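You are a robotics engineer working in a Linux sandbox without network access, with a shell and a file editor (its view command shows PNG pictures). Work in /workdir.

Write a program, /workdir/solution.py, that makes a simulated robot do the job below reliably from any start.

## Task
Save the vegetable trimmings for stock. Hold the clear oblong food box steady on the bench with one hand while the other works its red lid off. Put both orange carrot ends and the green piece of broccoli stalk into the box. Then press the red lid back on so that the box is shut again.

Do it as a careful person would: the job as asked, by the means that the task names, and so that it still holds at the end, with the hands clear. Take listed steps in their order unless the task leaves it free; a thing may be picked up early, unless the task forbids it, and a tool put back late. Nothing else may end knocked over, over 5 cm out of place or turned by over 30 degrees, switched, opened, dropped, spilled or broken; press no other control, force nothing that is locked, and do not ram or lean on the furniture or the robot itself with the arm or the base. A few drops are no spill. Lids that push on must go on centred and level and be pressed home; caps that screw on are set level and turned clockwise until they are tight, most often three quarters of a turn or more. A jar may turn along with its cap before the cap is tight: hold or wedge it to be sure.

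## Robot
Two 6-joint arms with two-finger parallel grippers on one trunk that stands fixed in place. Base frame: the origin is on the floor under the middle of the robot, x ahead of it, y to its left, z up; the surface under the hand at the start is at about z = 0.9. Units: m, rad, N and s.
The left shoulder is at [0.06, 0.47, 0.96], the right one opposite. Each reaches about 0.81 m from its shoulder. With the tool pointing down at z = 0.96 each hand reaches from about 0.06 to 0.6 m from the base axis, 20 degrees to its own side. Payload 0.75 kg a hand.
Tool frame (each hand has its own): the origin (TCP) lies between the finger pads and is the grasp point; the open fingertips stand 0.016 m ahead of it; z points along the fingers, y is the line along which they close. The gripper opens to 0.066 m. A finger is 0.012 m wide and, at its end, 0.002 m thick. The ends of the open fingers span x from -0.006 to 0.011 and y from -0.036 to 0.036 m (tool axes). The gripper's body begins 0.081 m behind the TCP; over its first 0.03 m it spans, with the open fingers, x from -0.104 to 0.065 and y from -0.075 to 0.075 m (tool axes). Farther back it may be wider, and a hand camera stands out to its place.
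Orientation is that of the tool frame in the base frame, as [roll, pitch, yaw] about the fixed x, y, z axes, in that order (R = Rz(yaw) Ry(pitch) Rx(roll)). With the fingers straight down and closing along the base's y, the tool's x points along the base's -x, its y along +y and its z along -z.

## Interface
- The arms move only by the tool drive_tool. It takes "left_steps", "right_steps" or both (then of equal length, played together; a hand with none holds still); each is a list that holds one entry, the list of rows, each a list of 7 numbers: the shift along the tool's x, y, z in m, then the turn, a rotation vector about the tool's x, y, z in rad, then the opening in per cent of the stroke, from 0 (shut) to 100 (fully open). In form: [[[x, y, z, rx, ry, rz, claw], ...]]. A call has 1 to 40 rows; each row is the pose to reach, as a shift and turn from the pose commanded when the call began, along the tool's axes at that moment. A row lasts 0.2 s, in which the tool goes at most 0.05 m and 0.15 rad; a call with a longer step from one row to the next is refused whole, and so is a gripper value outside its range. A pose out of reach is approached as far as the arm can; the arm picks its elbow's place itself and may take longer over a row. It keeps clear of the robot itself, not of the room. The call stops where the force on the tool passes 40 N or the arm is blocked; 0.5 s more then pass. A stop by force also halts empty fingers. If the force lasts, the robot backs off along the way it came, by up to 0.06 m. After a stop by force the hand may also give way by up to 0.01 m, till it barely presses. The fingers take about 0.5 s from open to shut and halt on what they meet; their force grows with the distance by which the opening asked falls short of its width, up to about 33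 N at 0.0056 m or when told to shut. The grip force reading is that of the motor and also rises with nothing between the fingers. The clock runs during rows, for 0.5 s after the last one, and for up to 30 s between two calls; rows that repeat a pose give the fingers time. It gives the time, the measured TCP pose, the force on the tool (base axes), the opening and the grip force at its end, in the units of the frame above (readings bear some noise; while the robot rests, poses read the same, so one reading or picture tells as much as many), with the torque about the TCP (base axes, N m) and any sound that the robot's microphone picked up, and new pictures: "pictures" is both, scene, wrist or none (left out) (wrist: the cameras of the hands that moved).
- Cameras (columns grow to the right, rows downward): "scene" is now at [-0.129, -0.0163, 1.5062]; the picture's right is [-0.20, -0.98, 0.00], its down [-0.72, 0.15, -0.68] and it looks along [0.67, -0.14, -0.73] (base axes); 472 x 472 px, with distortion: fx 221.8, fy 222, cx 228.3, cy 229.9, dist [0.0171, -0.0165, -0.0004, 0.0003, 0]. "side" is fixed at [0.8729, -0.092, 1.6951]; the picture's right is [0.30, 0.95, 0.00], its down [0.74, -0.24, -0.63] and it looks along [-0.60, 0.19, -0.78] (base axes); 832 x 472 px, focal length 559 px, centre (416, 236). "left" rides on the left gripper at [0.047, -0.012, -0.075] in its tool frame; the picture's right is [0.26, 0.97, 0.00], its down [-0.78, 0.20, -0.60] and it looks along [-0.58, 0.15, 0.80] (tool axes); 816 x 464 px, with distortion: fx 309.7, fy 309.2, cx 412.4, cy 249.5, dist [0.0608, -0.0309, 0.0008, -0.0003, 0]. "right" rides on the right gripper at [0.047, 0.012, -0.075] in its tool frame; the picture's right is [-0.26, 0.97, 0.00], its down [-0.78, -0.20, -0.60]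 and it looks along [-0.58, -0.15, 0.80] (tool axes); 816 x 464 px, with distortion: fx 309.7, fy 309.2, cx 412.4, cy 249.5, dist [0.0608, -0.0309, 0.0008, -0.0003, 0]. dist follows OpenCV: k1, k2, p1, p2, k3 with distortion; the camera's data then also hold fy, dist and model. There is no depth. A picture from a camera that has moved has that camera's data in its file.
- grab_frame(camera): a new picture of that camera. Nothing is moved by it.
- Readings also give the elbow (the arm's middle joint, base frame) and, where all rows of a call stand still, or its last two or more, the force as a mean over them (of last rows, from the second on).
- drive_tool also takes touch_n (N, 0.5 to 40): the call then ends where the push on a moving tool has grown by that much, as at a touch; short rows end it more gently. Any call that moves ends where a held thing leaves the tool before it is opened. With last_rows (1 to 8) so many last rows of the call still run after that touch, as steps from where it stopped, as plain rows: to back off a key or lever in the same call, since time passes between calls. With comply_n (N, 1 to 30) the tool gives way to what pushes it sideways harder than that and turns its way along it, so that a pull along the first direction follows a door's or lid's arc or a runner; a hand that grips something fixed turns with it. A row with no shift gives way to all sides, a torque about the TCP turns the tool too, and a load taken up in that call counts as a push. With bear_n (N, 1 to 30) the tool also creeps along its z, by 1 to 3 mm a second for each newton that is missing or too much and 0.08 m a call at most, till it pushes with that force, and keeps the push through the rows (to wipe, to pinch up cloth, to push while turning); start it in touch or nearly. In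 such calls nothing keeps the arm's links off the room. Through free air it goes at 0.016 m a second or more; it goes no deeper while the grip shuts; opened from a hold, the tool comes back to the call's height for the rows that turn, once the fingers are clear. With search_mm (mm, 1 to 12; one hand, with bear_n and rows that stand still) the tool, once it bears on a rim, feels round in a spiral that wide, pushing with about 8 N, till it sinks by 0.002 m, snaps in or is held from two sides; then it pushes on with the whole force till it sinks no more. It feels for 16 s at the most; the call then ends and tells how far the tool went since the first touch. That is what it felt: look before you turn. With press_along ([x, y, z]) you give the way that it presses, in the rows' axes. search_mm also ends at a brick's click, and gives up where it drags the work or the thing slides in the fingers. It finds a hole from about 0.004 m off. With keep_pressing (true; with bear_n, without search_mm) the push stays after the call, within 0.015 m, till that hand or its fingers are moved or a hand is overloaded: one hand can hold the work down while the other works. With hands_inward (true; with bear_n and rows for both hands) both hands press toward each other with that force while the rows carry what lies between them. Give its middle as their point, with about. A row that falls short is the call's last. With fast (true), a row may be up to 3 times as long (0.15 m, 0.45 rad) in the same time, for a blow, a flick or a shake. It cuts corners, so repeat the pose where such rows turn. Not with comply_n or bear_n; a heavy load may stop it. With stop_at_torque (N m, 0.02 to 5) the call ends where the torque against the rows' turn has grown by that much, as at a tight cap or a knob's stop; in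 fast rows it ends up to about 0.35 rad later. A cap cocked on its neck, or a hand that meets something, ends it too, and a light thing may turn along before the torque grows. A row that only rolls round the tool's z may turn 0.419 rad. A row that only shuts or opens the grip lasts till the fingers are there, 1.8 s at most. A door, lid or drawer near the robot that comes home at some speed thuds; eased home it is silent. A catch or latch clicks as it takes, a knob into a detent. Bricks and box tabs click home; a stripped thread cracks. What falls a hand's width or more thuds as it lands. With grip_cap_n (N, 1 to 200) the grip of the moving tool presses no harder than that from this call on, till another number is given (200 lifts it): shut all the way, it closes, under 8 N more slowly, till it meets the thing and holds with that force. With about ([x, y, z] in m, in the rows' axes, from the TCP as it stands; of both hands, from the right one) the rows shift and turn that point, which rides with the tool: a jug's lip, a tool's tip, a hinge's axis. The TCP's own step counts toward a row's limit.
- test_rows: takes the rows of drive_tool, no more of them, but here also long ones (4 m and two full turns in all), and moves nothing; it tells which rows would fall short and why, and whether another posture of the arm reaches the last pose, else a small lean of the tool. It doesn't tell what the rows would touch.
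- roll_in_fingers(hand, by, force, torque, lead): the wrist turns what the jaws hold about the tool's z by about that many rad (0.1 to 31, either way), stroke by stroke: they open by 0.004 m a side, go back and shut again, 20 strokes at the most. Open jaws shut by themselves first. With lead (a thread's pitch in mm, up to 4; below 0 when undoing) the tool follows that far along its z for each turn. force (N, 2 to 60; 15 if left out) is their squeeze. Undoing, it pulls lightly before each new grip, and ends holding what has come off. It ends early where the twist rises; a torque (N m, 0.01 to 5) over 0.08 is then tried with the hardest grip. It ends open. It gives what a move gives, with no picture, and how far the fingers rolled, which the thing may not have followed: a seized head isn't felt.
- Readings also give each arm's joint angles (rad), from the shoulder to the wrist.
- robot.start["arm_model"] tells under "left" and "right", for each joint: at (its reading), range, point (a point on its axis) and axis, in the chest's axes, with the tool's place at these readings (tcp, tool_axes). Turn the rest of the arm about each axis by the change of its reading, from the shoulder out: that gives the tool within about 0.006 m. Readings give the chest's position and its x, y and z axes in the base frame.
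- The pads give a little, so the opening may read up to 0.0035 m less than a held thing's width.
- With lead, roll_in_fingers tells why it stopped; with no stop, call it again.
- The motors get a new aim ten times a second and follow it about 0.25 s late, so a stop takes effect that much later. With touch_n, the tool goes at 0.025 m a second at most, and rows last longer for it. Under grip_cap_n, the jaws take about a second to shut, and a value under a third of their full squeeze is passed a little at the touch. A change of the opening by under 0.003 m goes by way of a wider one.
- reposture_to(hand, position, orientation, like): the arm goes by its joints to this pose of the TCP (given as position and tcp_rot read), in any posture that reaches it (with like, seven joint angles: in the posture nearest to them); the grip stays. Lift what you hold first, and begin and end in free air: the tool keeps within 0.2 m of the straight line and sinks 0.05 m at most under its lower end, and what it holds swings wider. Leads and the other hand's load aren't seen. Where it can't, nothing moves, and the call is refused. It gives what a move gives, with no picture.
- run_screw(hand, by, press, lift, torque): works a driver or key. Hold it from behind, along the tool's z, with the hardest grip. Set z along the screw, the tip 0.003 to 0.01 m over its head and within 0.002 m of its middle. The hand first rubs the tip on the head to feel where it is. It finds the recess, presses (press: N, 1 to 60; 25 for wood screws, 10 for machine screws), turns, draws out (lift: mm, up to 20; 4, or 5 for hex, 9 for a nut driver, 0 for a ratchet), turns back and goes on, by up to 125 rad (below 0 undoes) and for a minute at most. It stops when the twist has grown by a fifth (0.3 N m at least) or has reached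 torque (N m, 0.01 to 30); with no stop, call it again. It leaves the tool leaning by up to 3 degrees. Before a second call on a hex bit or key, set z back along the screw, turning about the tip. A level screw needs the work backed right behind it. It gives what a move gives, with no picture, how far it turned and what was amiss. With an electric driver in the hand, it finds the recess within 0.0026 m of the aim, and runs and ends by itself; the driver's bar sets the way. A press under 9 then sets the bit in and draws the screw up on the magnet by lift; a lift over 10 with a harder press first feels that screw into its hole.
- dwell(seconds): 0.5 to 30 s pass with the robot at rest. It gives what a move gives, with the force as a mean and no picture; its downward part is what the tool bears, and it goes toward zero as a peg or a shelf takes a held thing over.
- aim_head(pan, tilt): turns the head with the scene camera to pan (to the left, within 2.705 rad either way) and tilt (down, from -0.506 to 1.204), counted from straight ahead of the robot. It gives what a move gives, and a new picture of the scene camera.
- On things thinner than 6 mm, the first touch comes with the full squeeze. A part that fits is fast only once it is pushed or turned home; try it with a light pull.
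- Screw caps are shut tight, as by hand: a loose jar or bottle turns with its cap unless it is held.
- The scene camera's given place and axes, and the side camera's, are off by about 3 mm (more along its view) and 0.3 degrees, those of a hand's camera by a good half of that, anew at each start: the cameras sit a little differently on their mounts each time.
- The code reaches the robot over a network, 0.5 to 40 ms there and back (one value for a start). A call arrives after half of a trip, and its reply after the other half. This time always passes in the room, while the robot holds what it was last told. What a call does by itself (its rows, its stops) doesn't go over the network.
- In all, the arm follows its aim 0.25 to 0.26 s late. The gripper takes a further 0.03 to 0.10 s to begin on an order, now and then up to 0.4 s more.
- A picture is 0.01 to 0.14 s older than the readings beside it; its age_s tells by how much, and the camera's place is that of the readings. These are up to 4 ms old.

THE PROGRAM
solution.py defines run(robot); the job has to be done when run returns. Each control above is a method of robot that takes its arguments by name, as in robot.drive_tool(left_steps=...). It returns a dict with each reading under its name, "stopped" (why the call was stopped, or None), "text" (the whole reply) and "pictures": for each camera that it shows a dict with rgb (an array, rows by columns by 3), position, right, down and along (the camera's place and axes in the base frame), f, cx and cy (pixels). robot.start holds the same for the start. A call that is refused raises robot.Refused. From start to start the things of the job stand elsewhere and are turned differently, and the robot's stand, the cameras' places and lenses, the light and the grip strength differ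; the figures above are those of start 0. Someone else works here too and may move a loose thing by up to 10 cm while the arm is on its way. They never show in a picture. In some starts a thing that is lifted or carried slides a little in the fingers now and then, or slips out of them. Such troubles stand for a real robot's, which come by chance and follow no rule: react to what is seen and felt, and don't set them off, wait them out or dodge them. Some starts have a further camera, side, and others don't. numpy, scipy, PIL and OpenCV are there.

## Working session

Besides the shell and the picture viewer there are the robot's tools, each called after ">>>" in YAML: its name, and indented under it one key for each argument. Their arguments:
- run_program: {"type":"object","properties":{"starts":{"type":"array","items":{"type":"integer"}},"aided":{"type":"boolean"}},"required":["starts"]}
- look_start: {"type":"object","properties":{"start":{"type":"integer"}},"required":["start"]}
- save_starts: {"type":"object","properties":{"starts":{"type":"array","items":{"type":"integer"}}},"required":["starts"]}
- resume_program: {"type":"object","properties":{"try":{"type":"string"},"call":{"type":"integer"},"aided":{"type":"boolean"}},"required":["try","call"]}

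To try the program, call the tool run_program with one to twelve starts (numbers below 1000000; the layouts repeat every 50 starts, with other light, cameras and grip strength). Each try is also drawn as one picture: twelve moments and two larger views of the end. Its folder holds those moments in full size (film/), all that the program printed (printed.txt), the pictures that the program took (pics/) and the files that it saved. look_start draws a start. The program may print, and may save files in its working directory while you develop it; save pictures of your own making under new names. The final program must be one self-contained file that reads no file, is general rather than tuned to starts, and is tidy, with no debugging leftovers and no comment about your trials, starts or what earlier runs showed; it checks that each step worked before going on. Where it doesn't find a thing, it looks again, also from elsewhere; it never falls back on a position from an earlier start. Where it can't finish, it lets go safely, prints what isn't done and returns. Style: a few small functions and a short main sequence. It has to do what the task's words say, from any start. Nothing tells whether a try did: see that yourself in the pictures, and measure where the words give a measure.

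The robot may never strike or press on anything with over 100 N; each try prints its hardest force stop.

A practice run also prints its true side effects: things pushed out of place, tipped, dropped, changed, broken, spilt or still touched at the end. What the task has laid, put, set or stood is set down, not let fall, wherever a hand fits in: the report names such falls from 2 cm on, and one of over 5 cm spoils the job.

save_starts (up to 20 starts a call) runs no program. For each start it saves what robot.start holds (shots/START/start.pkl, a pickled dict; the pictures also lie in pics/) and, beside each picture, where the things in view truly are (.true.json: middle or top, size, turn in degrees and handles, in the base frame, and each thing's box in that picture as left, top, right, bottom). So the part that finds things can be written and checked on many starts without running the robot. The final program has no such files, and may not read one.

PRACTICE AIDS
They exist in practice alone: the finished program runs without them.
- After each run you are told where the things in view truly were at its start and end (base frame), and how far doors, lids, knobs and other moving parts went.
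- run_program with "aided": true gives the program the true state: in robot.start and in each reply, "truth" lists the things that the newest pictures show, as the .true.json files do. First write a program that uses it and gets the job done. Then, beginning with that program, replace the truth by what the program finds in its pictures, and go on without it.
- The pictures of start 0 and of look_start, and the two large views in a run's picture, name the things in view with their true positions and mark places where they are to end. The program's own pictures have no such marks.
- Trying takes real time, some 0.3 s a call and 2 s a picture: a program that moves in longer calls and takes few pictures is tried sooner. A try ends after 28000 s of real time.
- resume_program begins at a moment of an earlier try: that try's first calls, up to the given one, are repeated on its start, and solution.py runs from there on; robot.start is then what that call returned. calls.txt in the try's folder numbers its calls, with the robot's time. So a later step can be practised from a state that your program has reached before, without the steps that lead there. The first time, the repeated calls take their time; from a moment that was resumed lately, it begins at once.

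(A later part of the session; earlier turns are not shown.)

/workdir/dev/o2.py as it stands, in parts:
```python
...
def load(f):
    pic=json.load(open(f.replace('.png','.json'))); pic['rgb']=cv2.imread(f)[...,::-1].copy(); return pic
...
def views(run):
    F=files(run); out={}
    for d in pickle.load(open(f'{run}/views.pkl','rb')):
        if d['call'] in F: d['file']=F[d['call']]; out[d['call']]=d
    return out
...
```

>>> run_program:
  starts: [5,6,12,15,25,3,14,16,20,29,31,33]
  aided: true

```text
start 5: the program ran to its end; ended at 302 s after 198 calls; force stops 0; side effects: none; picture: runs/040_start5/film.png
truly, at the start (base frame, m): food box middle [0.31, -0.183, 0.93], turned -90.0 degrees; carrot end middle [0.476, -0.167, 0.908], turned -33.0 degrees; broccoli stalk middle [0.399, 0.079, 0.909], turned -65.0 degrees; carrot end middle [0.376, -0.052, 0.908], turned 65.0 degrees; lid middle [0.31, -0.183, 0.959], turned -90.0 degrees; worn scouring pad middle [0.55, 0.45, 0.905]; sponge middle [0.535, 0.257, 0.916]; coffee mug middle [0.53, -0.473, 0.947], turned 110.0 degrees
truly, at the end (base frame, m): food box middle [0.313, -0.19, 0.93], turned -89.0 degrees; carrot end middle [0.307, -0.146, 0.912], turned -61.0 degrees; broccoli stalk middle [0.309, -0.186, 0.913], turned -92.0 degrees; carrot end middle [0.311, -0.228, 0.912], turned 12.0 degrees; coffee mug middle [0.53, -0.473, 0.947], turned 110.0 degrees; lid middle [0.313, -0.19, 0.959], turned -89.0 degrees; worn scouring pad middle [0.55, 0.45, 0.905]; sponge middle [0.535, 0.257, 0.916]; saucepan lid middle [0.682, -0.493, 1.015], turned 115.0 degrees; saucepan middle [0.647, -0.418, 0.949], turned 115.0 degrees
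truly, parts that move: dial turns from 0 (shut) to 355 (open) degrees: 0 at the start, 0 to 0 on the way, 0 at the end; top drawer slides from 0 (shut) to 420 (open) mm: 0 at the start, 0 to 0 on the way, 0 at the end; left cupboard door turns from 0 (shut) to 95 (open) degrees: 0 at the start, 0 to 0 on the way, 0 at the end; middle drawer slides from 0 (shut) to 420 (open) mm: 0 at the start, 0 to 0 on the way, 0 at the end
The trimmings are in the box and the box is shut.

start 6: the program ran to its end; ended at 304 s after 197 calls; force stops 0; side effects: none; picture: runs/040_start6/film.png
truly, at the start (base frame, m): food box middle [0.36, -0.187, 0.93], turned -90.0 degrees; carrot end middle [0.481, -0.169, 0.908], turned -54.0 degrees; broccoli stalk middle [0.397, -0.065, 0.909], turned 52.0 degrees; carrot end middle [0.483, 0.038, 0.908], turned -114.0 degrees; lid middle [0.36, -0.187, 0.959], turned -90.0 degrees; worn scouring pad middle [0.6, 0.45, 0.905]; sponge middle [0.585, 0.253, 0.916]
truly, at the end (base frame, m): food box middle [0.372, -0.198, 0.93], turned -91.0 degrees; carrot end middle [0.367, -0.16, 0.912], turned -87.0 degrees; broccoli stalk middle [0.367, -0.197, 0.913], turned -2.0 degrees; carrot end middle [0.359, -0.234, 0.912], turned -177.0 degrees; lid middle [0.372, -0.198, 0.959], turned -91.0 degrees; coffee mug middle [0.58, -0.477, 0.947], turned 110.0 degrees; worn scouring pad middle [0.6, 0.45, 0.905]; sponge middle [0.585, 0.253, 0.916]
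truly, parts that move: dial turns from 0 (shut) to 355 (open) degrees: 0 at the start, 0 to 0 on the way, 0 at the end; top drawer slides from 0 (shut) to 420 (open) mm: 0 at the start, 0 to 0 on the way, 0 at the end; left cupboard door turns from 0 (shut) to 95 (open) degrees: 0 at the start, 0 to 0 on the way, 0 at the end; middle drawer slides from 0 (shut) to 420 (open) mm: 0 at the start, 0 to 0 on the way, 0 at the end
The trimmings are in the box and the box is shut.

start 12: the program ran to its end; ended at 391 s after 224 calls; force stops 0; side effects: none; picture: runs/040_start12/film.png
truly, at the start (base frame, m): food box middle [0.46, -0.143, 0.93], turned -90.0 degrees; carrot end middle [0.575, -0.183, 0.908], turned 50.0 degrees; broccoli stalk middle [0.414, 0.006, 0.909], turned 170.0 degrees; carrot end middle [0.497, 0.097, 0.908], turned -72.0 degrees; lid middle [0.46, -0.143, 0.959], turned -90.0 degrees
truly, at the end (base frame, m): food box middle [0.466, -0.153, 0.93], turned -91.0 degrees; carrot end middle [0.46, -0.117, 0.912], turned 33.0 degrees; broccoli stalk middle [0.465, -0.193, 0.913], turned 177.0 degrees; carrot end middle [0.454, -0.155, 0.912], turned -112.0 degrees; lid middle [0.466, -0.153, 0.959], turned -91.0 degrees
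truly, parts that move: dial turns from 0 (shut) to 355 (open) degrees: 0 at the start, 0 to 0 on the way, 0 at the end; top drawer slides from 0 (shut) to 420 (open) mm: 0 at the start, 0 to 0 on the way, 0 at the end; left cupboard door turns from 0 (shut) to 95 (open) degrees: 0 at the start, 0 to 0 on the way, 0 at the end; middle drawer slides from 0 (shut) to 420 (open) mm: 0 at the start, 0 to 0 on the way, 0 at the end
fill_box: no trimming can be laid aside
The trimmings are in the box and the box is shut.

start 15: the program ran to its end; ended at 345 s after 219 calls; force stops 0; side effects: none; picture: runs/040_start15/film.png
truly, at the start (base frame, m): food box middle [0.41, -0.176, 0.93], turned -90.0 degrees; carrot end middle [0.499, -0.104, 0.908], turned -153.0 degrees; broccoli stalk middle [0.419, 0.11, 0.909], turned 136.0 degrees; carrot end middle [0.497, 0.066, 0.908], turned -43.0 degrees; lid middle [0.41, -0.176, 0.959], turned -90.0 degrees
truly, at the end (base frame, m): food box middle [0.421, -0.181, 0.93], turned -91.0 degrees; carrot end middle [0.419, -0.14, 0.912], turned 177.0 degrees; broccoli stalk middle [0.411, -0.183, 0.913], turned 88.0 degrees; carrot end middle [0.412, -0.231, 0.912], turned -93.0 degrees; lid middle [0.421, -0.181, 0.961], turned -91.0 degrees; coffee mug middle [0.63, -0.466, 0.947], turned 110.0 degrees
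truly, parts that move: dial turns from 0 (shut) to 355 (open) degrees: 0 at the start, 0 to 0 on the way, 0 at the end; top drawer slides from 0 (shut) to 420 (open) mm: 0 at the start, 0 to 0 on the way, 0 at the end; left cupboard door turns from 0 (shut) to 95 (open) degrees: 0 at the start, 0 to 0 on the way, 0 at the end; middle drawer slides from 0 (shut) to 420 (open) mm: 0 at the start, 0 to 0 on the way, 0 at the end
The trimmings are in the box and the box is shut.

start 25: the program ran to its end; ended at 323 s after 212 calls; force stops 0; side effects: none; picture: runs/040_start25/film.png
truly, at the start (base frame, m): food box middle [0.31, -0.138, 0.93], turned -90.0 degrees; carrot end middle [0.446, -0.196, 0.908], turned -52.0 degrees; broccoli stalk middle [0.305, 0.099, 0.909], turned -56.0 degrees; carrot end middle [0.397, 0.003, 0.908], turned -139.0 degrees; lid middle [0.31, -0.138, 0.959], turned -90.0 degrees; worn scouring pad middle [0.55, 0.5, 0.905]; sponge middle [0.535, 0.302, 0.916]; coffee mug middle [0.53, -0.427, 0.947], turned 110.0 degrees
truly, at the end (base frame, m): food box middle [0.314, -0.142, 0.93], turned -90.0 degrees; carrot end middle [0.312, -0.104, 0.912], turned -86.0 degrees; broccoli stalk middle [0.304, -0.148, 0.913], turned -88.0 degrees; carrot end middle [0.304, -0.193, 0.912], turned 162.0 degrees; coffee mug middle [0.53, -0.427, 0.947], turned 110.0 degrees; worn scouring pad middle [0.55, 0.5, 0.905]; lid middle [0.314, -0.142, 0.959], turned -90.0 degrees; sponge middle [0.535, 0.302, 0.916]; saucepan lid middle [0.682, -0.448, 1.015], turned 115.0 degrees; saucepan middle [0.647, -0.373, 0.949], turned 115.0 degrees
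truly, parts that move: dial turns from 0 (shut) to 355 (open) degrees: 0 at the start, 0 to 0 on the way, 0 at the end; top drawer slides from 0 (shut) to 420 (open) mm: 0 at the start, 0 to 0 on the way, 0 at the end; left cupboard door turns from 0 (shut) to 95 (open) degrees: 0 at the start, 0 to 0 on the way, 0 at the end; middle drawer slides from 0 (shut) to 420 (open) mm: 0 at the start, 0 to 0 on the way, 0 at the end
fill_box: the carrot end is not where it was
The trimmings are in the box and the box is shut.

start 3: the program ran to its end; ended at 411 s after 257 calls; force stops 0; side effects: none; picture: runs/040_start3/film.png
truly, at the start (base frame, m): food box middle [0.31, -0.129, 0.93], turned -90.0 degrees; carrot end middle [0.347, 0.041, 0.908], turned -99.0 degrees; broccoli stalk middle [0.371, 0.127, 0.909], turned 137.0 degrees; carrot end middle [0.456, 0.108, 0.908], turned 74.0 degrees; lid middle [0.31, -0.129, 0.959], turned -90.0 degrees; sponge middle [0.535, 0.311, 0.916]; dirty plate middle [0.625, 0.091, 0.912], turned -90.0 degrees; top drawer middle [0.393, 0.262, 0.741], slid to 0.0 (shut 0.0, open 0.42)
truly, at the end (base frame, m): food box middle [0.316, -0.144, 0.93], turned -85.0 degrees; carrot end middle [0.295, -0.101, 0.912], turned -159.0 degrees; broccoli stalk middle [0.31, -0.143, 0.913], turned 97.0 degrees; carrot end middle [0.31, -0.189, 0.912], turned 7.0 degrees; coffee mug middle [0.53, -0.419, 0.947], turned 110.0 degrees; worn scouring pad middle [0.55, 0.45, 0.905]; lid middle [0.316, -0.144, 0.959], turned -85.0 degrees; sponge middle [0.535, 0.311, 0.916]; saucepan lid middle [0.682, -0.439, 1.015], turned 115.0 degrees
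truly, parts that move: top drawer slides from 0 (shut) to 420 (open) mm: 0 at the start, 0 to 0 on the way, 0 at the end; dial turns from 0 (shut) to 355 (open) degrees: 0 at the start, 0 to 0 on the way, 0 at the end; middle drawer slides from 0 (shut) to 420 (open) mm: 0 at the start, 0 to 0 on the way, 0 at the end; left cupboard door turns from 0 (shut) to 95 (open) degrees: 0 at the start, 0 to 0 on the way, 0 at the end
open_box: the right hand was stopped: stopped in row 1 (left hand): the held thing left the tool; the commanded pose is now the measured one
The trimmings are in the box and the box is shut.

start 14: the program ran to its end; ended at 347 s after 220 calls; force stops 0; side effects: none; picture: runs/040_start14/film.png
truly, at the start (base frame, m): food box middle [0.31, -0.084, 0.93], turned -90.0 degrees; carrot end middle [0.463, -0.039, 0.908], turned -162.0 degrees; broccoli stalk middle [0.292, 0.15, 0.909], turned 117.0 degrees; carrot end middle [0.352, 0.171, 0.908], turned -67.0 degrees; lid middle [0.31, -0.084, 0.959], turned -90.0 degrees; sponge middle [0.535, 0.356, 0.916]; dirty plate middle [0.625, 0.136, 0.912], turned -90.0 degrees; coffee mug middle [0.53, -0.374, 0.947], turned 110.0 degrees
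truly, at the end (base frame, m): food box middle [0.316, -0.089, 0.93], turned -89.0 degrees; carrot end middle [0.311, -0.052, 0.912], turned 150.0 degrees; broccoli stalk middle [0.31, -0.093, 0.913], turned 90.0 degrees; carrot end middle [0.306, -0.136, 0.912], turned -120.0 degrees; coffee mug middle [0.53, -0.374, 0.947], turned 110.0 degrees; sponge middle [0.535, 0.356, 0.916]; worn scouring pad middle [0.55, 0.55, 0.905]; lid middle [0.316, -0.089, 0.959], turned -89.0 degrees; saucepan lid middle [0.682, -0.394, 1.015], turned 115.0 degrees; sauce plate middle [0.615, -0.619, 0.914], turned -90.0 degrees; top drawer middle [0.393, 0.362, 0.741], slid to 0.0 (shut 0.0, open 0.42)
truly, parts that move: top drawer slides from 0 (shut) to 420 (open) mm: 0 at the start, 0 to 0 on the way, 0 at the end; dial turns from 0 (shut) to 355 (open) degrees: 0 at the start, 0 to 0 on the way, 0 at the end; left cupboard door turns from 0 (shut) to 95 (open) degrees: 0 at the start, 0 to 0 on the way, 0 at the end
The trimmings are in the box and the box is shut.

start 16: the program ran to its end; ended at 321 s after 202 calls; force stops 0; side effects: none; picture: runs/040_start16/film.png
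truly, at the start (base frame, m): food box middle [0.31, -0.09, 0.93], turned -90.0 degrees; carrot end middle [0.527, -0.05, 0.908], turned -134.0 degrees; broccoli stalk middle [0.292, 0.128, 0.909], turned 31.0 degrees; carrot end middle [0.456, 0.05, 0.908], turned 12.0 degrees; lid middle [0.31, -0.09, 0.959], turned -90.0 degrees; dirty plate middle [0.625, 0.13, 0.912], turned -90.0 degrees; sponge middle [0.535, 0.35, 0.916]; coffee mug middle [0.53, -0.38, 0.947], turned 110.0 degrees
truly, at the end (base frame, m): food box middle [0.315, -0.101, 0.93], turned -89.0 degrees; carrot end middle [0.306, -0.136, 0.912], turned 177.0 degrees; broccoli stalk middle [0.307, -0.102, 0.913], turned 1.0 degrees; carrot end middle [0.323, -0.063, 0.912], turned 115.0 degrees; coffee mug middle [0.53, -0.38, 0.947], turned 110.0 degrees; sponge middle [0.535, 0.35, 0.916]; worn scouring pad middle [0.55, 0.55, 0.905]; lid middle [0.316, -0.101, 0.961], turned -89.0 degrees; saucepan lid middle [0.682, -0.4, 1.015], turned 115.0 degrees; sauce plate middle [0.615, -0.625, 0.914], turned -90.0 degrees; top drawer middle [0.393, 0.362, 0.741], slid to 0.0 (shut 0.0, open 0.42)
truly, parts that move: top drawer slides from 0 (shut) to 420 (open) mm: 0 at the start, 0 to 0 on the way, 0 at the end; dial turns from 0 (shut) to 355 (open) degrees: 0 at the start, 0 to 0 on the way, 0 at the end; left cupboard door turns from 0 (shut) to 95 (open) degrees: 0 at the start, 0 to 0 on the way, 0 at the end; middle drawer slides from 0 (shut) to 420 (open) mm: 0 at the start, 0 to 0 on the way, 0 at the end
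The trimmings are in the box and the box is shut.

start 20: the program ran to its end; ended at 348 s after 218 calls; force stops 0; side effects: none; picture: runs/040_start20/film.png
truly, at the start (base frame, m): food box middle [0.31, -0.117, 0.93], turned -90.0 degrees; carrot end middle [0.447, -0.168, 0.908], turned 124.0 degrees; broccoli stalk middle [0.383, 0.161, 0.909], turned -160.0 degrees; carrot end middle [0.391, 0.017, 0.908], turned 112.0 degrees; lid middle [0.31, -0.117, 0.959], turned -90.0 degrees; worn scouring pad middle [0.55, 0.5, 0.905]; sponge middle [0.535, 0.323, 0.916]; coffee mug middle [0.53, -0.407, 0.947], turned 110.0 degrees
truly, at the end (base frame, m): food box middle [0.314, -0.129, 0.93], turned -89.0 degrees; carrot end middle [0.309, -0.089, 0.912], turned 93.0 degrees; broccoli stalk middle [0.303, -0.128, 0.913], turned 89.0 degrees; carrot end middle [0.304, -0.168, 0.912], turned 64.0 degrees; coffee mug middle [0.53, -0.407, 0.947], turned 110.0 degrees; worn scouring pad middle [0.55, 0.5, 0.905]; sponge middle [0.535, 0.323, 0.916]; lid middle [0.314, -0.129, 0.959], turned -89.0 degrees; saucepan lid middle [0.682, -0.428, 1.015], turned 115.0 degrees
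truly, parts that move: dial turns from 0 (shut) to 355 (open) degrees: 0 at the start, 0 to 0 on the way, 0 at the end; top drawer slides from 0 (shut) to 420 (open) mm: 0 at the start, 0 to 0 on the way, 0 at the end; left cupboard door turns from 0 (shut) to 95 (open) degrees: 0 at the start, 0 to 0 on the way, 0 at the end; middle drawer slides from 0 (shut) to 420 (open) mm: 0 at the start, 0 to 0 on the way, 0 at the end
The trimmings are in the box and the box is shut.

start 29: the program ran to its end; ended at 385 s after 242 calls; force stops 0; side effects: none; picture: runs/040_start29/film.png
truly, at the start (base frame, m): food box middle [0.36, -0.139, 0.93], turned -90.0 degrees; carrot end middle [0.444, -0.13, 0.908], turned -150.0 degrees; broccoli stalk middle [0.385, 0.155, 0.909], turned -114.0 degrees; carrot end middle [0.448, 0.094, 0.908], turned -178.0 degrees; lid middle [0.36, -0.139, 0.959], turned -90.0 degrees; coffee mug middle [0.58, -0.429, 0.947], turned 110.0 degrees; sponge middle [0.585, 0.301, 0.916]
truly, at the end (base frame, m): food box middle [0.365, -0.15, 0.93], turned -89.0 degrees; carrot end middle [0.359, -0.11, 0.912], turned -152.0 degrees; broccoli stalk middle [0.349, -0.137, 0.921], turned -74.0 degrees; carrot end middle [0.365, -0.186, 0.912], turned -64.0 degrees; coffee mug middle [0.58, -0.429, 0.947], turned 110.0 degrees; lid middle [0.365, -0.15, 0.959], turned -89.0 degrees; worn scouring pad middle [0.6, 0.5, 0.905]; sponge middle [0.585, 0.301, 0.916]
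truly, parts that move: dial turns from 0 (shut) to 355 (open) degrees: 0 at the start, 0 to 0 on the way, 0 at the end; top drawer slides from 0 (shut) to 420 (open) mm: 0 at the start, 0 to 0 on the way, 0 at the end; left cupboard door turns from 0 (shut) to 95 (open) degrees: 0 at the start, 0 to 0 on the way, 0 at the end; middle drawer slides from 0 (shut) to 420 (open) mm: 0 at the start, 0 to 0 on the way, 0 at the end
The trimmings are in the box and the box is shut.

start 31: the program ran to its end; ended at 310 s after 199 calls; force stops 0; side effects: none; picture: runs/040_start31/film.png
truly, at the start (base frame, m): food box middle [0.36, -0.154, 0.93], turned -90.0 degrees; carrot end middle [0.593, -0.16, 0.908], turned 15.0 degrees; broccoli stalk middle [0.347, 0.134, 0.909], turned 86.0 degrees; carrot end middle [0.51, 0.052, 0.908], turned 178.0 degrees; lid middle [0.36, -0.154, 0.959], turned -90.0 degrees; worn scouring pad middle [0.6, 0.5, 0.905]; sponge middle [0.585, 0.286, 0.916]; coffee mug middle [0.58, -0.444, 0.947], turned 110.0 degrees
truly, at the end (base frame, m): food box middle [0.365, -0.161, 0.93], turned -91.0 degrees; carrot end middle [0.356, -0.123, 0.912], turned -25.0 degrees; broccoli stalk middle [0.37, -0.206, 0.913], turned -172.0 degrees; carrot end middle [0.357, -0.162, 0.912], turned 150.0 degrees; coffee mug middle [0.58, -0.444, 0.947], turned 110.0 degrees; lid middle [0.365, -0.161, 0.959], turned -91.0 degrees; worn scouring pad middle [0.6, 0.5, 0.905]; sponge middle [0.585, 0.286, 0.916]
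truly, parts that move: dial turns from 0 (shut) to 355 (open) degrees: 0 at the start, 0 to 0 on the way, 0 at the end; top drawer slides from 0 (shut) to 420 (open) mm: 0 at the start, 0 to 0 on the way, 0 at the end; left cupboard door turns from 0 (shut) to 95 (open) degrees: 0 at the start, 0 to 0 on the way, 0 at the end; middle drawer slides from 0 (shut) to 420 (open) mm: 0 at the start, 0 to 0 on the way, 0 at the end
The trimmings are in the box and the box is shut.

start 33: the program ran to its end; ended at 361 s after 218 calls; force stops 0; side effects: none; picture: runs/040_start33/film.png
truly, at the start (base frame, m): food box middle [0.36, -0.137, 0.93], turned -90.0 degrees; carrot end middle [0.357, 0.004, 0.908], turned -6.0 degrees; broccoli stalk middle [0.472, 0.142, 0.909], turned -101.0 degrees; carrot end middle [0.501, -0.097, 0.908], turned 77.0 degrees; lid middle [0.36, -0.137, 0.959], turned -90.0 degrees; worn scouring pad middle [0.6, 0.45, 0.905]; sponge middle [0.585, 0.303, 0.916]; coffee mug middle [0.58, -0.426, 0.947], turned 110.0 degrees
truly, at the end (base frame, m): food box middle [0.366, -0.147, 0.93], turned -88.0 degrees; carrot end middle [0.362, -0.183, 0.912], turned 129.0 degrees; broccoli stalk middle [0.355, -0.147, 0.913], turned -178.0 degrees; carrot end middle [0.361, -0.109, 0.912], turned 14.0 degrees; coffee mug middle [0.58, -0.426, 0.947], turned 110.0 degrees; lid middle [0.366, -0.147, 0.961], turned -88.0 degrees; worn scouring pad middle [0.6, 0.45, 0.905]; sponge middle [0.585, 0.303, 0.916]
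truly, parts that move: dial turns from 0 (shut) to 355 (open) degrees: 0 at the start, 0 to 0 on the way, 0 at the end; top drawer slides from 0 (shut) to 420 (open) mm: 0 at the start, 0 to 0 on the way, 0 at the end; left cupboard door turns from 0 (shut) to 95 (open) degrees: 0 at the start, 0 to 0 on the way, 0 at the end; middle drawer slides from 0 (shut) to 420 (open) mm: 0 at the start, 0 to 0 on the way, 0 at the end
The trimmings are in the box and the box is shut.
```

```bash
cd /workdir; for s in 15 16 33 5; do echo == $s; awk '/> lay_lid_on/{f=1} f' runs/040_start$s/log.txt | grep -vE "look|jaws|trimmings_in" | sed -E 's/\| (car|bro) \[[^]]*\] y-?[0-9]+ t[0-9]+ //g; s/ q \[.*//' | tail -42 | cut -c1-170; done
```

```text
== 15
  > lay_lid_on 
    = fit_box [ 409.2 -179.1  898.7] y-91.3 t0.4 
    > pinch_lid right, [-39.  -44.5  -6. ] y-173.1 t28.9, 0.03
      = fit_lid [ 427.5 -420.1  926.6] y-91.7 t0.3 
      [181] go right [ 374. -396.  956.] off [ 0.2 -0.9 -0.5] [-0.2  0.3  0.2]
      = fit_lid [ 426.9 -420.2  926.8] y-91.8 t0.4 
      [183] go right [ 379. -387.  936.] off [-0.1 -0.4  0.8] [-0.1 -0.3  0.3]
      = fit_lid [ 427.  -420.3  927.4] y-91.5 t0.4 
      [185] go right [ 384. -380.  921.] off [ 0.4 -0.3  0.5] [ 0.3 -0.4  0. ]
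       [189] TRUE foo [ 412 -176  930] y-91 t0 | lid [ 433 -412 1004] y-91 t7
    = fit_lid [ 426.9 -416.4 1012.1] y-91.4 t8.8 
    = grip_on_lid [-37.3 -43.1  -0.6] y-177.2 t26.1 
       [191] TRUE foo [ 412 -176  930] y-91 t0 | lid [ 403 -165 1005] y-91 t8
    = fit_lid [ 400.7 -169.1 1014. ] y-91.2 t7.3 
    = grip_on_lid [-37.4 -43.1  -0.8] y-177.1 t26.1 
    [193] go right [ 360. -131.  997.] off [ 2.2  0.3 -1. ] [-0.2 -0.1 -0.2]
    [194] go right [ 360. -131.  985.] off [-0.1 -0.3 -0.6] [ 0.1  0.  -0.1]
    [195] go right [ 360. -144.  985.] off [-1.1  1.   2.9] [ 0.7 -0.2  0.2]
    [196] go right [ 360. -149.  979.] off [-0.7 -0.5  3.8] [ 0.4 -0.3 -0. ]
    [197] go right [ 355. -147.  972.] off [-1.7  0.7  4.9] [ 0.8 -0.1 -0.2]
    [198] go right [ 372. -148.  972.] off [-1.4 -0.1  1.1] [ 0.5  0.2 -0.2]
    [199] go right [ 376. -148.  969.] off [-0.8 -0.1  1.2] [ 0.4 -0.2 -0.2]
    [201] go right [ 365. -169. 1015.] off [-0.8 -1.   3.3] [ 0.6 -0.1  0.1]
  > slide_lid_home 
       [203] TRUE foo [ 421 -181  930] y-91 t0 | lid [ 421 -181  961] y-91 t0
    = fit_lid [ 418.3 -185.1  969.5] y-91.5 t0.1 
    = is_home  
  > press_lid 
    = fit_lid [ 418.  -185.4  969.6] y-91.1 t0.2 
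    [206] go right [ 418. -185.  991.] off [1.8 1.3 2.2] [ 0.   0.2 -0. ]
    = fit_lid [ 418.  -186.7  970.2] y-91.2 t1.0 
    [208] go right [ 418. -187.  967.] off [-1.4 -0.  -0.2] [-0.2 -0.2 -0.1]
    [209] shove [ 416.6 -186.6  966.5] y178.8 t1.2 [14.9, 12.0, 5.0] 0.0661
    [210] shove [ 416.6 -186.6  966.4] y178.8 t1.7 [13.5, 11.9, 7.2] 0.0661
    [211] shove [ 416.7 -186.6  966.3] y178.8 t2.1 [12.5, 11.5, 10.6] 0.0661
    [212] shove [ 416.8 -186.6  966.2] y178.8 t2.4 [12.0, 10.5, 12.3] 0.0661
       [213] **  ['heard: snap']
    [213] go right [ 417. -187.  996.] off [ 0.1 -1.5 -1.6] [ 0.1  0.2 -0.1]
    [215] go right [ 368. -187. 1040.] off [-1.2 -0.8 10.7] [ 1.1 -0.8  0. ]
    = fit_lid [ 418.3 -186.   969.7] y-91.0 t0.7 
    = is_home  
> let_go 
== 16
    = fit_box [305.3 -92.8 899.4] y-89.2 t0.3 
    > pinch_lid right, [-39.  -44.5  -6. ] y-173.1 t28.9, 0.03
      = fit_lid [ 324.7 -313.6  927.2] y-90.6 t0.9 
      [164] go right [ 271. -291.  957.] off [-1.1 -0.1  0.8] [-0.1 -0.1  0.2]
      = fit_lid [ 324.6 -313.8  927.1] y-90.4 t0.6 
      [166] go right [ 276. -282.  937.] off [-0.3  1.4 -0.9] [0.1 0.1 0. ]
      = fit_lid [ 324.5 -313.7  927.3] y-90.3 t0.2 
      [168] go right [ 280. -275.  921.] off [-0.3  1.8  1. ] [ 0.1 -0.2  0.2]
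       [172] TRUE foo [307 -95 930] y-89 t0 | lid [ 323 -317 1005] y-91 t13
    = fit_lid [ 321.5 -315.6 1013. ] y-90.9 t13.1 
    = grip_on_lid [-40.7 -43.2  -1.4] y-179.0 t24.6 
       [174] TRUE foo [307 -95 930] y-89 t0 | lid [ 296  -86 1004] y-90 t8
       [175] TRUE foo [307 -95 930] y-89 t0 | lid [ 296  -85 1004] y-90 t8
    = fit_lid [ 296.3  -83.6 1013.7] y-89.4 t7.5 
    = grip_on_lid [-40.9 -43.2  -1.6] y-179.0 t24.6 
    [176] go right [254. -43. 995.] off [0.7 1.6 2. ] [-0.  -0.2 -0.2]
    [177] go right [254. -43. 983.] off [-0.1  0.  -0.1] [ 0.  -0.1  0.2]
    [178] go right [255. -56. 983.] off [-0.4  0.9  0.4] [0.4 0.  0.4]
    [179] go right [255. -61. 978.] off [0.7 0.4 0.7] [ 0.3 -0.1  0.2]
    [180] go right [250. -60. 971.] off [-1.2  1.   1.7] [0.2 0.3 0. ]
    [181] go right [267. -59. 971.] off [-1.4 -0.3 -0.5] [ 0.   0.5 -0. ]
    [182] go right [271. -59. 969.] off [-1.1  0.1  0.3] [ 0.1 -0.2  0.3]
    [184] go right [ 266.  -80. 1014.] off [-0.6 -0.3 -0.3] [ 0.2 -0.   0.3]
  > slide_lid_home 
       [186] TRUE foo [ 315 -101  930] y-89 t0 | lid [ 315 -101  961] y-89 t0
    = fit_lid [315.6 -99.2 970.9] y-90.1 t0.9 
    = is_home  
  > press_lid 
    = fit_lid [315.4 -98.5 970.2] y-89.0 t0.8 
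    [189] go right [315. -98. 992.] off [1.1 0.8 0.3] [-0.1  0.7 -0.2]
    = fit_lid [ 315.2 -100.   970.3] y-88.9 t0.5 
    [191] go right [ 315. -100.  967.] off [-0.2 -1.6 -0.3] [ 0.2  0.2 -0.1]
    [192] shove [ 314.9 -101.9  966.4] y-179.1 t1.0 [12.9, 18.7, 5.4] 0.066
    [193] shove [ 315.2 -101.5  966.3] y-179.1 t1.1 [11.2, 14.3, 6.3] 0.066
    [194] shove [ 315.3 -101.3  966.3] y-179.1 t1.4 [11.3, 16.9, 10.0] 0.066
    [195] shove [ 315.5 -101.2  966.3] y-179.1 t1.7 [11.4, 13.6, 12.6] 0.066
       [196] **  ['heard: snap']
    [196] go right [ 315. -101.  996.] off [-0.9 -1.5 -0.4] [0.1 0.  0. ]
       [199] TRUE foo [ 315 -101  930] y-89 t0 | lid [ 316 -101  961] y-89 t0
    = fit_lid [316.  -99.  970.5] y-88.9 t0.5 
    = is_home  
> let_go 
== 33
  > lay_lid_on 
    = fit_box [ 357.3 -145.8  900.9] y-88.1 t0.2 
    > pinch_lid right, [-39.  -44.5  -6. ] y-173.1 t28.9, 0.03
      = fit_lid [ 376.1 -383.5  929.6] y-88.1 t1.0 
      [180] go right [ 322. -363.  959.] off [-1.   1.7  0.5] [-0.1  0.   0.3]
      = fit_lid [ 376.1 -384.   929.8] y-87.9 t0.5 
      [182] go right [ 326. -354.  940.] off [1.9 0.2 0.1] [-0.   0.2 -0.1]
      = fit_lid [ 376.  -384.2  930. ] y-88.0 t0.6 
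      [184] go right [ 330. -347.  923.] off [0.9 1.  0.6] [ 0.4 -0.4 -0.2]
       [188] TRUE foo [ 357 -141  930] y-90 t0 | lid [ 373 -379 1003] y-89 t15
    = fit_lid [ 372.5 -385.  1015. ] y-88.4 t15.1 
    = grip_on_lid [-39.  -43.4  -0.6] y-178.8 t25.2 
       [190] TRUE foo [ 357 -141  930] y-90 t0 | lid [ 345 -127 1003] y-89 t8
    = fit_lid [ 347.3 -131.8 1012.9] y-88.6 t7.4 
    = grip_on_lid [-39.2 -43.1  -0.1] y-179.1 t25.1 
    [192] go right [306. -99. 997.] off [0.4 0.4 3.3] [ 0.3 -0.4  0.1]
    [193] go right [306. -99. 985.] off [ 0.6 -1.9 -3.5] [-0.2  0.1  0. ]
    [194] go right [ 306. -112.  985.] off [-1.3 -2.3 -1.7] [-0.3  0.2  0.2]
    [195] go right [ 306. -116.  980.] off [-1.3 -1.7 -0.1] [-0.1 -0.1  0.2]
    [196] go right [ 301. -115.  972.] off [-2.  -1.6 -1.1] [-0.2  0.4 -0.2]
    [197] go right [ 318. -115.  972.] off [-2.3 -3.  -2.5] [-0.4  0.4 -0. ]
    [198] go right [ 323. -115.  970.] off [-0.2 -0.7 -0.1] [ 0.2 -0.3  0.2]
       [200] **  ['heard: snap']
    [200] go right [ 320. -137. 1014.] off [-0.9 -2.4 -0.1] [ 0.2  0.4 -0.1]
  > slide_lid_home 
       [202] TRUE foo [ 366 -147  930] y-88 t0 | lid [ 365 -147  961] y-88 t0
    = fit_lid [ 368.5 -151.5  970.5] y-88.5 t1.5 
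    = is_home  
  > press_lid 
    = fit_lid [ 368.3 -152.7  970.3] y-87.5 t0.1 
    [205] go right [ 368. -153.  992.] off [ 1.  -0.8  2.3] [ 0.1  0.2 -0. ]
    = fit_lid [ 368.2 -152.6  970.7] y-87.7 t0.1 
    [207] go right [ 368. -153.  967.] off [0.2 0.8 0. ] [ 0.3 -0.1 -0.3]
    [208] shove [ 368.7 -151.7  967.2] y-178.0 t0.6 [5.7, 6.5, 17.8] 0.066
    [209] shove [ 368.8 -151.7  967.2] y-178.0 t1.1 [7.2, 7.4, 20.1] 0.066
    [210] shove [ 368.9 -151.6  967.1] y-178.0 t1.4 [6.5, 7.1, 22.2] 0.066
    [211] shove [ 369.1 -151.4  967.1] y-178.0 t1.7 [4.9, 4.7, 25.3] 0.066
    [212] go right [ 369. -151.  997.] off [-0.6  0.8  0.6] [ 0.1 -0.2  0.2]
       [215] TRUE foo [ 366 -147  930] y-88 t0 | lid [ 366 -147  961] y-88 t0
    = fit_lid [ 368.6 -151.9  970.5] y-87.5 t0.5 
    = is_home  
> let_go 
== 5
  > lay_lid_on 
    = fit_box [ 302.7 -183.8  899.1] y-89.5 t0.1 
    > pinch_lid right, [-39.  -44.5  -6. ] y-173.1 t28.9, 0.03
      = fit_lid [ 325.3 -421.1  926.8] y-90.9 t1.1 
      [160] go right [ 272. -398.  957.] off [-0.2  0.1 -0.3] [-0.  -0.3 -0.3]
      = fit_lid [ 324.9 -421.5  927.2] y-90.8 t0.5 
      [162] go right [ 277. -389.  937.] off [1.  1.5 1.5] [0.2 0.3 0.2]
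      = fit_lid [ 324.8 -421.5  927.4] y-90.7 t0.1 
      [164] go right [ 281. -382.  921.] off [-0.8  1.   0.2] [-0.  -0.2  0.1]
       [168] TRUE foo [ 306 -187  930] y-89 t0 | lid [ 323 -424 1010] y-92 t17
    = fit_lid [ 318.7 -423.6 1018.2] y-92.2 t16.7 
    = grip_on_lid [-39.1 -43.4  -2.1] y-179.7 t24.9 
       [170] TRUE foo [ 306 -187  930] y-89 t0 | lid [ 302 -176 1004] y-89 t8
    = fit_lid [ 299.8 -174.6 1013.6] y-89.2 t7.7 
    = grip_on_lid [-39.1 -43.3  -1.7] y-179.8 t25.0 
    [172] go right [ 252. -136.  996.] off [-2.2  2.3  2. ] [-0.  -0.6  0.4]
    [173] go right [ 252. -136.  984.] off [-1.5  0.2 -1.5] [ 0.   0.2 -0.2]
    [174] go right [ 252. -149.  984.] off [-0.6  0.7 -1.1] [ 0.2  0.4 -0.4]
    [175] go right [ 252. -153.  978.] off [-0.5 -0.2 -0.7] [-0.2  0.3 -0.4]
    [176] go right [ 247. -152.  971.] off [-2.  -0.5 -1. ] [ 0.1  0.5 -0.4]
    [177] go right [ 264. -152.  971.] off [-1.2  0.2 -1.5] [ 0.3  0.4 -0.6]
    [178] go right [ 269. -152.  969.] off [-2.5  0.4  0.9] [ 0.5  0.2 -0.2]
    [180] go right [ 264. -173. 1014.] off [-0.6  1.  -0. ] [ 0.2  0.4 -0.5]
  > slide_lid_home 
       [182] TRUE foo [ 313 -191  930] y-89 t0 | lid [ 313 -192  961] y-89 t0
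    = fit_lid [ 311.  -189.8  969.8] y-89.6 t0.3 
    = is_home  
  > press_lid 
    = fit_lid [ 310.6 -189.5  969.6] y-88.9 t0.3 
    [185] go right [ 311. -189.  991.] off [ 1.6 -0.3  1.1] [-0.2  0.4 -0.2]
    = fit_lid [ 310.8 -190.4  970.2] y-89.0 t0.8 
    [187] go right [ 311. -190.  967.] off [-0.2  0.5 -0.8] [ 0.2 -0.   0. ]
       [188] **  ['heard: snap']
    [188] shove [ 310.7 -189.4  964.9] y-179.0 t1.1 [2.7, 4.2, 15.7] 0.066
    [189] shove [ 311.1 -189.2  964.9] y-179.0 t1.4 [2.4, 4.0, 21.7] 0.066
    [190] shove [ 311.2 -189.1  964.9] y-179.0 t1.8 [3.9, 2.8, 24.5] 0.066
    [191] shove [ 311.4 -188.9  964.8] y-179.0 t2.0 [2.0, 1.4, 29.0] 0.066
    [192] go right [ 311. -189.  995.] off [ 0.6  1.  -1.3] [-0.   0.2  0. ]
       [195] TRUE foo [ 313 -190  930] y-89 t0 | lid [ 313 -190  959] y-89 t0
    = fit_lid [ 311.6 -188.5  968.6] y-89.0 t0.4 
    = is_home  
> let_go 
```

```bash
cd /workdir && python3 - <<'EOF'
import pickle
for s in (5,15,16,33):
    V=pickle.load(open(f'runs/040_start{s}/views.pkl','rb'))
    for d in (V[0],V[-2],V[-1]):
        print(s,d['call'],[t for t in d['truth'] if t['name'] in('lid','food box')])
EOF
for s in 3 5 6 12 14 15 16 20 25 29 31 33; do echo == $s; awk '/> slide_lid_home/{f=1} f' runs/040_start$s/log.txt | grep -E "shove|snap|go right" | sed -E 's/ q \[.*//' | cut -c1-110 | tail -9 | head -8; done
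```

```text
5 4 [{'name': 'food box', 'centre': [0.31, -0.183, 0.93], 'size': [0.162, 0.09, 0.061], 'yaw': -90.0, 'tilt': 0, 'foot_top_z': [0.9, 0.961]}, {'name': 'lid', 'centre': [0.31, -0.183, 0.959], 'size': [0.17, 0.098, 0.017], 'yaw': -90.0, 'tilt': 0, 'foot_top_z': [0.951, 0.968]}]
5 186 [{'name': 'food box', 'centre': [0.313, -0.191, 0.93], 'size': [0.162, 0.09, 0.061], 'yaw': -89.0, 'tilt': 0, 'foot_top_z': [0.9, 0.961]}, {'name': 'lid', 'centre': [0.313, -0.192, 0.961], 'size': [0.17, 0.098, 0.017], 'yaw': -89.0, 'tilt': 0, 'foot_top_z': [0.952, 0.969]}]
5 195 [{'name': 'food box', 'centre': [0.313, -0.19, 0.93], 'size': [0.162, 0.09, 0.061], 'yaw': -89.0, 'tilt': 0, 'foot_top_z': [0.9, 0.961]}, {'name': 'lid', 'centre': [0.313, -0.19, 0.959], 'size': [0.17, 0.098, 0.017], 'yaw': -89.0, 'tilt': 0, 'foot_top_z': [0.951, 0.968]}]
15 5 [{'name': 'food box', 'centre': [0.41, -0.176, 0.93], 'size': [0.162, 0.09, 0.061], 'yaw': -90.0, 'tilt': 0, 'foot_top_z': [0.9, 0.961]}, {'name': 'lid', 'centre': [0.41, -0.176, 0.959], 'size': [0.17, 0.098, 0.017], 'yaw': -90.0, 'tilt': 0, 'foot_top_z': [0.951, 0.968]}]
15 207 [{'name': 'food box', 'centre': [0.421, -0.181, 0.93], 'size': [0.162, 0.09, 0.061], 'yaw': -91.0, 'tilt': 0, 'foot_top_z': [0.9, 0.961]}, {'name': 'lid', 'centre': [0.421, -0.181, 0.961], 'size': [0.17, 0.098, 0.017], 'yaw': -91.0, 'tilt': 0, 'foot_top_z': [0.952, 0.969]}]
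15 216 [{'name': 'food box', 'centre': [0.421, -0.181, 0.93], 'size': [0.162, 0.09, 0.061], 'yaw': -91.0, 'tilt': 0, 'foot_top_z': [0.9, 0.961]}, {'name': 'lid', 'centre': [0.421, -0.181, 0.961], 'size': [0.17, 0.098, 0.017], 'yaw': -91.0, 'tilt': 0, 'foot_top_z': [0.952, 0.969]}]
16 5 [{'name': 'food box', 'centre': [0.31, -0.09, 0.93], 'size': [0.162, 0.09, 0.061], 'yaw': -90.0, 'tilt': 0, 'foot_top_z': [0.9, 0.961]}, {'name': 'lid', 'centre': [0.31, -0.09, 0.959], 'size': [0.17, 0.098, 0.017], 'yaw': -90.0, 'tilt': 0, 'foot_top_z': [0.951, 0.968]}]
16 190 [{'name': 'food box', 'centre': [0.315, -0.101, 0.93], 'size': [0.162, 0.09, 0.061], 'yaw': -89.0, 'tilt': 0, 'foot_top_z': [0.9, 0.961]}, {'name': 'lid', 'centre': [0.315, -0.101, 0.961], 'size': [0.17, 0.098, 0.017], 'yaw': -89.0, 'tilt': 0, 'foot_top_z': [0.952, 0.969]}]
16 199 [{'name': 'food box', 'centre': [0.315, -0.101, 0.93], 'size': [0.162, 0.09, 0.061], 'yaw': -89.0, 'tilt': 0, 'foot_top_z': [0.9, 0.961]}, {'name': 'lid', 'centre': [0.316, -0.101, 0.961], 'size': [0.17, 0.098, 0.017], 'yaw': -89.0, 'tilt': 0, 'foot_top_z': [0.952, 0.969]}]
33 4 [{'name': 'food box', 'centre': [0.36, -0.137, 0.93], 'size': [0.162, 0.09, 0.061], 'yaw': -90.0, 'tilt': 0, 'foot_top_z': [0.9, 0.961]}, {'name': 'lid', 'centre': [0.36, -0.137, 0.959], 'size': [0.17, 0.098, 0.017], 'yaw': -90.0, 'tilt': 0, 'foot_top_z': [0.951, 0.968]}]
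33 206 [{'name': 'food box', 'centre': [0.366, -0.147, 0.93], 'size': [0.162, 0.09, 0.061], 'yaw': -88.0, 'tilt': 0, 'foot_top_z': [0.9, 0.961]}, {'name': 'lid', 'centre': [0.365, -0.147, 0.961], 'size': [0.17, 0.098, 0.017], 'yaw': -88.0, 'tilt': 0, 'foot_top_z': [0.952, 0.969]}]
33 215 [{'name': 'food box', 'centre': [0.366, -0.147, 0.93], 'size': [0.162, 0.09, 0.061], 'yaw': -88.0, 'tilt': 0, 'foot_top_z': [0.9, 0.961]}, {'name': 'lid', 'centre': [0.366, -0.147, 0.961], 'size': [0.17, 0.098, 0.017], 'yaw': -88.0, 'tilt': 0, 'foot_top_z': [0.952, 0.969]}]
== 3
    [244] go right [ 317. -146.  992.] off [-0.  1.  1.] [-0.3  0.6  0. ]
    [246] go right [ 317. -146.  967.] off [1.9 0.1 0.2] [ 0.  -0.4 -0.4]
       [247] **  ['heard: snap']
    [247] shove [ 318.7 -145.6  966. ] y-174.8 t0.4 [6.4, 7.6, 16.8] 0.0661
    [248] shove [ 319.  -145.4  966. ] y-174.7 t0.6 [3.5, 4.4, 18.6] 0.0661
    [249] shove [ 319.1 -145.3  966. ] y-174.7 t1.1 [4.3, 5.1, 21.5] 0.0661
    [250] shove [ 319.3 -145.1  966. ] y-174.7 t1.3 [1.8, 3.6, 23.9] 0.0661
    [251] go right [ 319. -145.  996.] off [0.3 0.2 0.5] [ 0.3 -0.2  0.1]
== 5
    [185] go right [ 311. -189.  991.] off [ 1.6 -0.3  1.1] [-0.2  0.4 -0.2]
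    [187] go right [ 311. -190.  967.] off [-0.2  0.5 -0.8] [ 0.2 -0.   0. ]
       [188] **  ['heard: snap']
    [188] shove [ 310.7 -189.4  964.9] y-179.0 t1.1 [2.7, 4.2, 15.7] 0.066
    [189] shove [ 311.1 -189.2  964.9] y-179.0 t1.4 [2.4, 4.0, 21.7] 0.066
    [190] shove [ 311.2 -189.1  964.9] y-179.0 t1.8 [3.9, 2.8, 24.5] 0.066
    [191] shove [ 311.4 -188.9  964.8] y-179.0 t2.0 [2.0, 1.4, 29.0] 0.066
    [192] go right [ 311. -189.  995.] off [ 0.6  1.  -1.3] [-0.   0.2  0. ]
== 6
    [184] go right [ 377. -198.  992.] off [1.5 0.8 0.7] [ 0.3  0.1 -0.2]
    [186] go right [ 377. -198.  967.] off [-0.2  0.2 -0.3] [ 0.1  0.2 -0.1]
       [187] **  ['heard: snap']
    [187] shove [ 376.5 -197.9  965.8] y178.3 t1.0 [8.6, 9.0, 16.3] 0.066
    [188] shove [ 376.8 -197.8  965.8] y178.4 t1.2 [8.7, 7.7, 20.4] 0.066
    [189] shove [ 377.2 -197.5  965.8] y178.3 t1.4 [6.5, 6.1, 24.0] 0.066
    [190] shove [ 377.5 -197.3  965.7] y178.4 t1.7 [5.8, 6.4, 25.2] 0.066
    [191] go right [ 378. -197.  996.] off [-0.9 -0.2 -2.6] [-0.   0.   0.1]
== 12
    [211] go right [ 466. -152.  991.] off [0.4 1.8 0.5] [ 0.2 -0.1  0.3]
    [213] go right [ 466. -152.  967.] off [-1.6 -1.6  0.2] [ 0.   0.4 -0.3]
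    [214] shove [ 464.3 -153.9  966.6] y179.2 t0.6 [5.9, 4.2, 11.6] 0.0655
       [215] **  ['heard: snap']
    [215] shove [ 464.8 -153.4  965.2] y179.1 t0.6 [13.1, 10.8, 19.6] 0.0655
    [216] shove [ 464.9 -153.4  965.1] y179.1 t0.6 [14.5, 11.7, 21.6] 0.0655
    [217] shove [ 465.2 -153.2  965.1] y179.1 t0.8 [12.1, 11.8, 24.5] 0.0655
    [218] go right [ 465. -153.  995.] off [-0.4 -0.7 -1.5] [-0.3  0.3  0. ]
== 14
    [207] go right [318. -91. 991.] off [-0.1 -0.4  0.2] [-0.   0.1 -0.4]
    [209] go right [318. -92. 967.] off [ 0.4  0.2 -0. ] [0.1 0.1 0. ]
       [210] **  ['heard: snap']
    [210] shove [319.2 -91.7 965.1] y-179.3 t1.3 [4.2, 8.0, 14.4] 0.0659
    [211] shove [319.3 -91.5 965. ] y-179.3 t1.4 [6.6, 9.1, 18.1] 0.0659
    [212] shove [319.4 -91.3 965. ] y-179.3 t1.7 [5.8, 9.1, 20.6] 0.0659
    [213] shove [319.6 -91.  965. ] y-179.3 t1.9 [3.7, 6.8, 23.6] 0.0659
    [214] go right [320. -91. 995.] off [ 0.7 -0.  -0.6] [ 0.1 -0.  -0. ]
== 15
    [206] go right [ 418. -185.  991.] off [1.8 1.3 2.2] [ 0.   0.2 -0. ]
    [208] go right [ 418. -187.  967.] off [-1.4 -0.  -0.2] [-0.2 -0.2 -0.1]
    [209] shove [ 416.6 -186.6  966.5] y178.8 t1.2 [14.9, 12.0, 5.0] 0.0661
    [210] shove [ 416.6 -186.6  966.4] y178.8 t1.7 [13.5, 11.9, 7.2] 0.0661
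    [211] shove [ 416.7 -186.6  966.3] y178.8 t2.1 [12.5, 11.5, 10.6] 0.0661
    [212] shove [ 416.8 -186.6  966.2] y178.8 t2.4 [12.0, 10.5, 12.3] 0.0661
       [213] **  ['heard: snap']
    [213] go right [ 417. -187.  996.] off [ 0.1 -1.5 -1.6] [ 0.1  0.2 -0.1]
== 16
    [189] go right [315. -98. 992.] off [1.1 0.8 0.3] [-0.1  0.7 -0.2]
    [191] go right [ 315. -100.  967.] off [-0.2 -1.6 -0.3] [ 0.2  0.2 -0.1]
    [192] shove [ 314.9 -101.9  966.4] y-179.1 t1.0 [12.9, 18.7, 5.4] 0.066
    [193] shove [ 315.2 -101.5  966.3] y-179.1 t1.1 [11.2, 14.3, 6.3] 0.066
    [194] shove [ 315.3 -101.3  966.3] y-179.1 t1.4 [11.3, 16.9, 10.0] 0.066
    [195] shove [ 315.5 -101.2  966.3] y-179.1 t1.7 [11.4, 13.6, 12.6] 0.066
       [196] **  ['heard: snap']
    [196] go right [ 315. -101.  996.] off [-0.9 -1.5 -0.4] [0.1 0.  0. ]
== 20
    [205] go right [ 319. -132.  992.] off [1.2 3.4 1.8] [-0.1  0.  -0.2]
    [207] go right [ 318. -133.  967.] off [-0.5  0.9  0.4] [ 0.2 -0.1  0.2]
    [208] shove [ 317.9 -131.7  967.1] y-179.0 t1.3 [10.5, 14.4, 7.5] 0.066
    [209] shove [ 317.9 -131.6  966.9] y-179.0 t1.6 [10.4, 13.8, 10.2] 0.066
    [210] shove [ 318.  -131.6  966.8] y-178.9 t2.1 [9.5, 13.2, 13.0] 0.066
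       [211] **  ['heard: snap']
    [211] shove [ 318.  -131.4  966. ] y-178.9 t2.3 [7.6, 9.3, 12.2] 0.066
    [212] go right [ 318. -131.  996.] off [-0.  -0.7 -3.3] [-0.1  0.2 -0.5]
== 25
    [199] go right [ 309. -143.  992.] off [0.7 0.6 0.7] [-0.1  0.4 -0.5]
    [201] go right [ 308. -143.  967.] off [-0.3  0.  -0.2] [ 0.1 -0.1  0.2]
       [202] **  ['heard: snap']
    [202] shove [ 308.3 -142.   965.8] y-179.3 t0.6 [2.5, 3.0, 14.0] 0.0659
    [203] shove [ 308.4 -141.9  965.7] y-179.3 t0.5 [4.5, 6.4, 19.4] 0.0659
    [204] shove [ 308.6 -141.6  965.8] y-179.2 t0.9 [4.3, 4.6, 22.6] 0.0659
    [205] shove [ 308.7 -141.4  965.8] y-179.2 t1.0 [3.6, 3.6, 25.1] 0.0659
    [206] go right [ 309. -141.  996.] off [ 0.1  0.7 -2. ] [0.  0.1 0.2]
== 29
    [229] go right [ 367. -147.  991.] off [ 0.3 -0.2  1. ] [-0.2  0.1 -0.2]
    [231] go right [ 366. -148.  967.] off [-0.3 -0.1  0.7] [0.1 0.2 0.1]
       [232] **  ['heard: snap']
    [232] shove [ 366.4 -147.7  965. ] y-179.0 t0.6 [6.7, 7.5, 15.8] 0.066
    [233] shove [ 366.5 -147.5  965. ] y-179.0 t0.7 [7.7, 6.8, 18.9] 0.066
    [234] shove [ 367.2 -146.8  965.1] y-179.0 t1.0 [6.5, 6.3, 21.8] 0.066
    [235] shove [ 367.3 -146.8  965.1] y-179.0 t1.3 [6.2, 6.2, 23.3] 0.066
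    [236] go right [ 367. -147.  995.] off [ 1.  -0.   1.5] [-0.  -0.2  0.1]
== 31
    [186] go right [ 370. -164.  991.] off [1.3 0.5 2.7] [ 0.2  0.1 -0.4]
    [188] go right [ 369. -164.  967.] off [-0.3  0.7 -0.3] [ 0.1 -0.   0.4]
       [189] **  ['heard: snap']
    [189] shove [ 368.9 -163.1  965.6] y179.5 t0.7 [8.4, 7.1, 17.0] 0.0655
    [190] shove [ 369.  -162.9  965.6] y179.5 t0.7 [6.3, 4.1, 19.9] 0.0655
    [191] shove [ 369.2 -162.8  965.6] y179.5 t0.8 [6.4, 4.6, 22.3] 0.0655
    [192] shove [ 369.4 -162.6  965.5] y179.5 t1.2 [6.2, 3.1, 24.2] 0.0655
    [193] go right [ 369. -163.  996.] off [-0.6  0.6 -1. ] [-0.   0.3 -0. ]
== 33
    [205] go right [ 368. -153.  992.] off [ 1.  -0.8  2.3] [ 0.1  0.2 -0. ]
    [207] go right [ 368. -153.  967.] off [0.2 0.8 0. ] [ 0.3 -0.1 -0.3]
    [208] shove [ 368.7 -151.7  967.2] y-178.0 t0.6 [5.7, 6.5, 17.8] 0.066
    [209] shove [ 368.8 -151.7  967.2] y-178.0 t1.1 [7.2, 7.4, 20.1] 0.066
    [210] shove [ 368.9 -151.6  967.1] y-178.0 t1.4 [6.5, 7.1, 22.2] 0.066
    [211] shove [ 369.1 -151.4  967.1] y-178.0 t1.7 [4.9, 4.7, 25.3] 0.066
    [212] go right [ 369. -151.  997.] off [-0.6  0.8  0.6] [ 0.1 -0.2  0.2]
```

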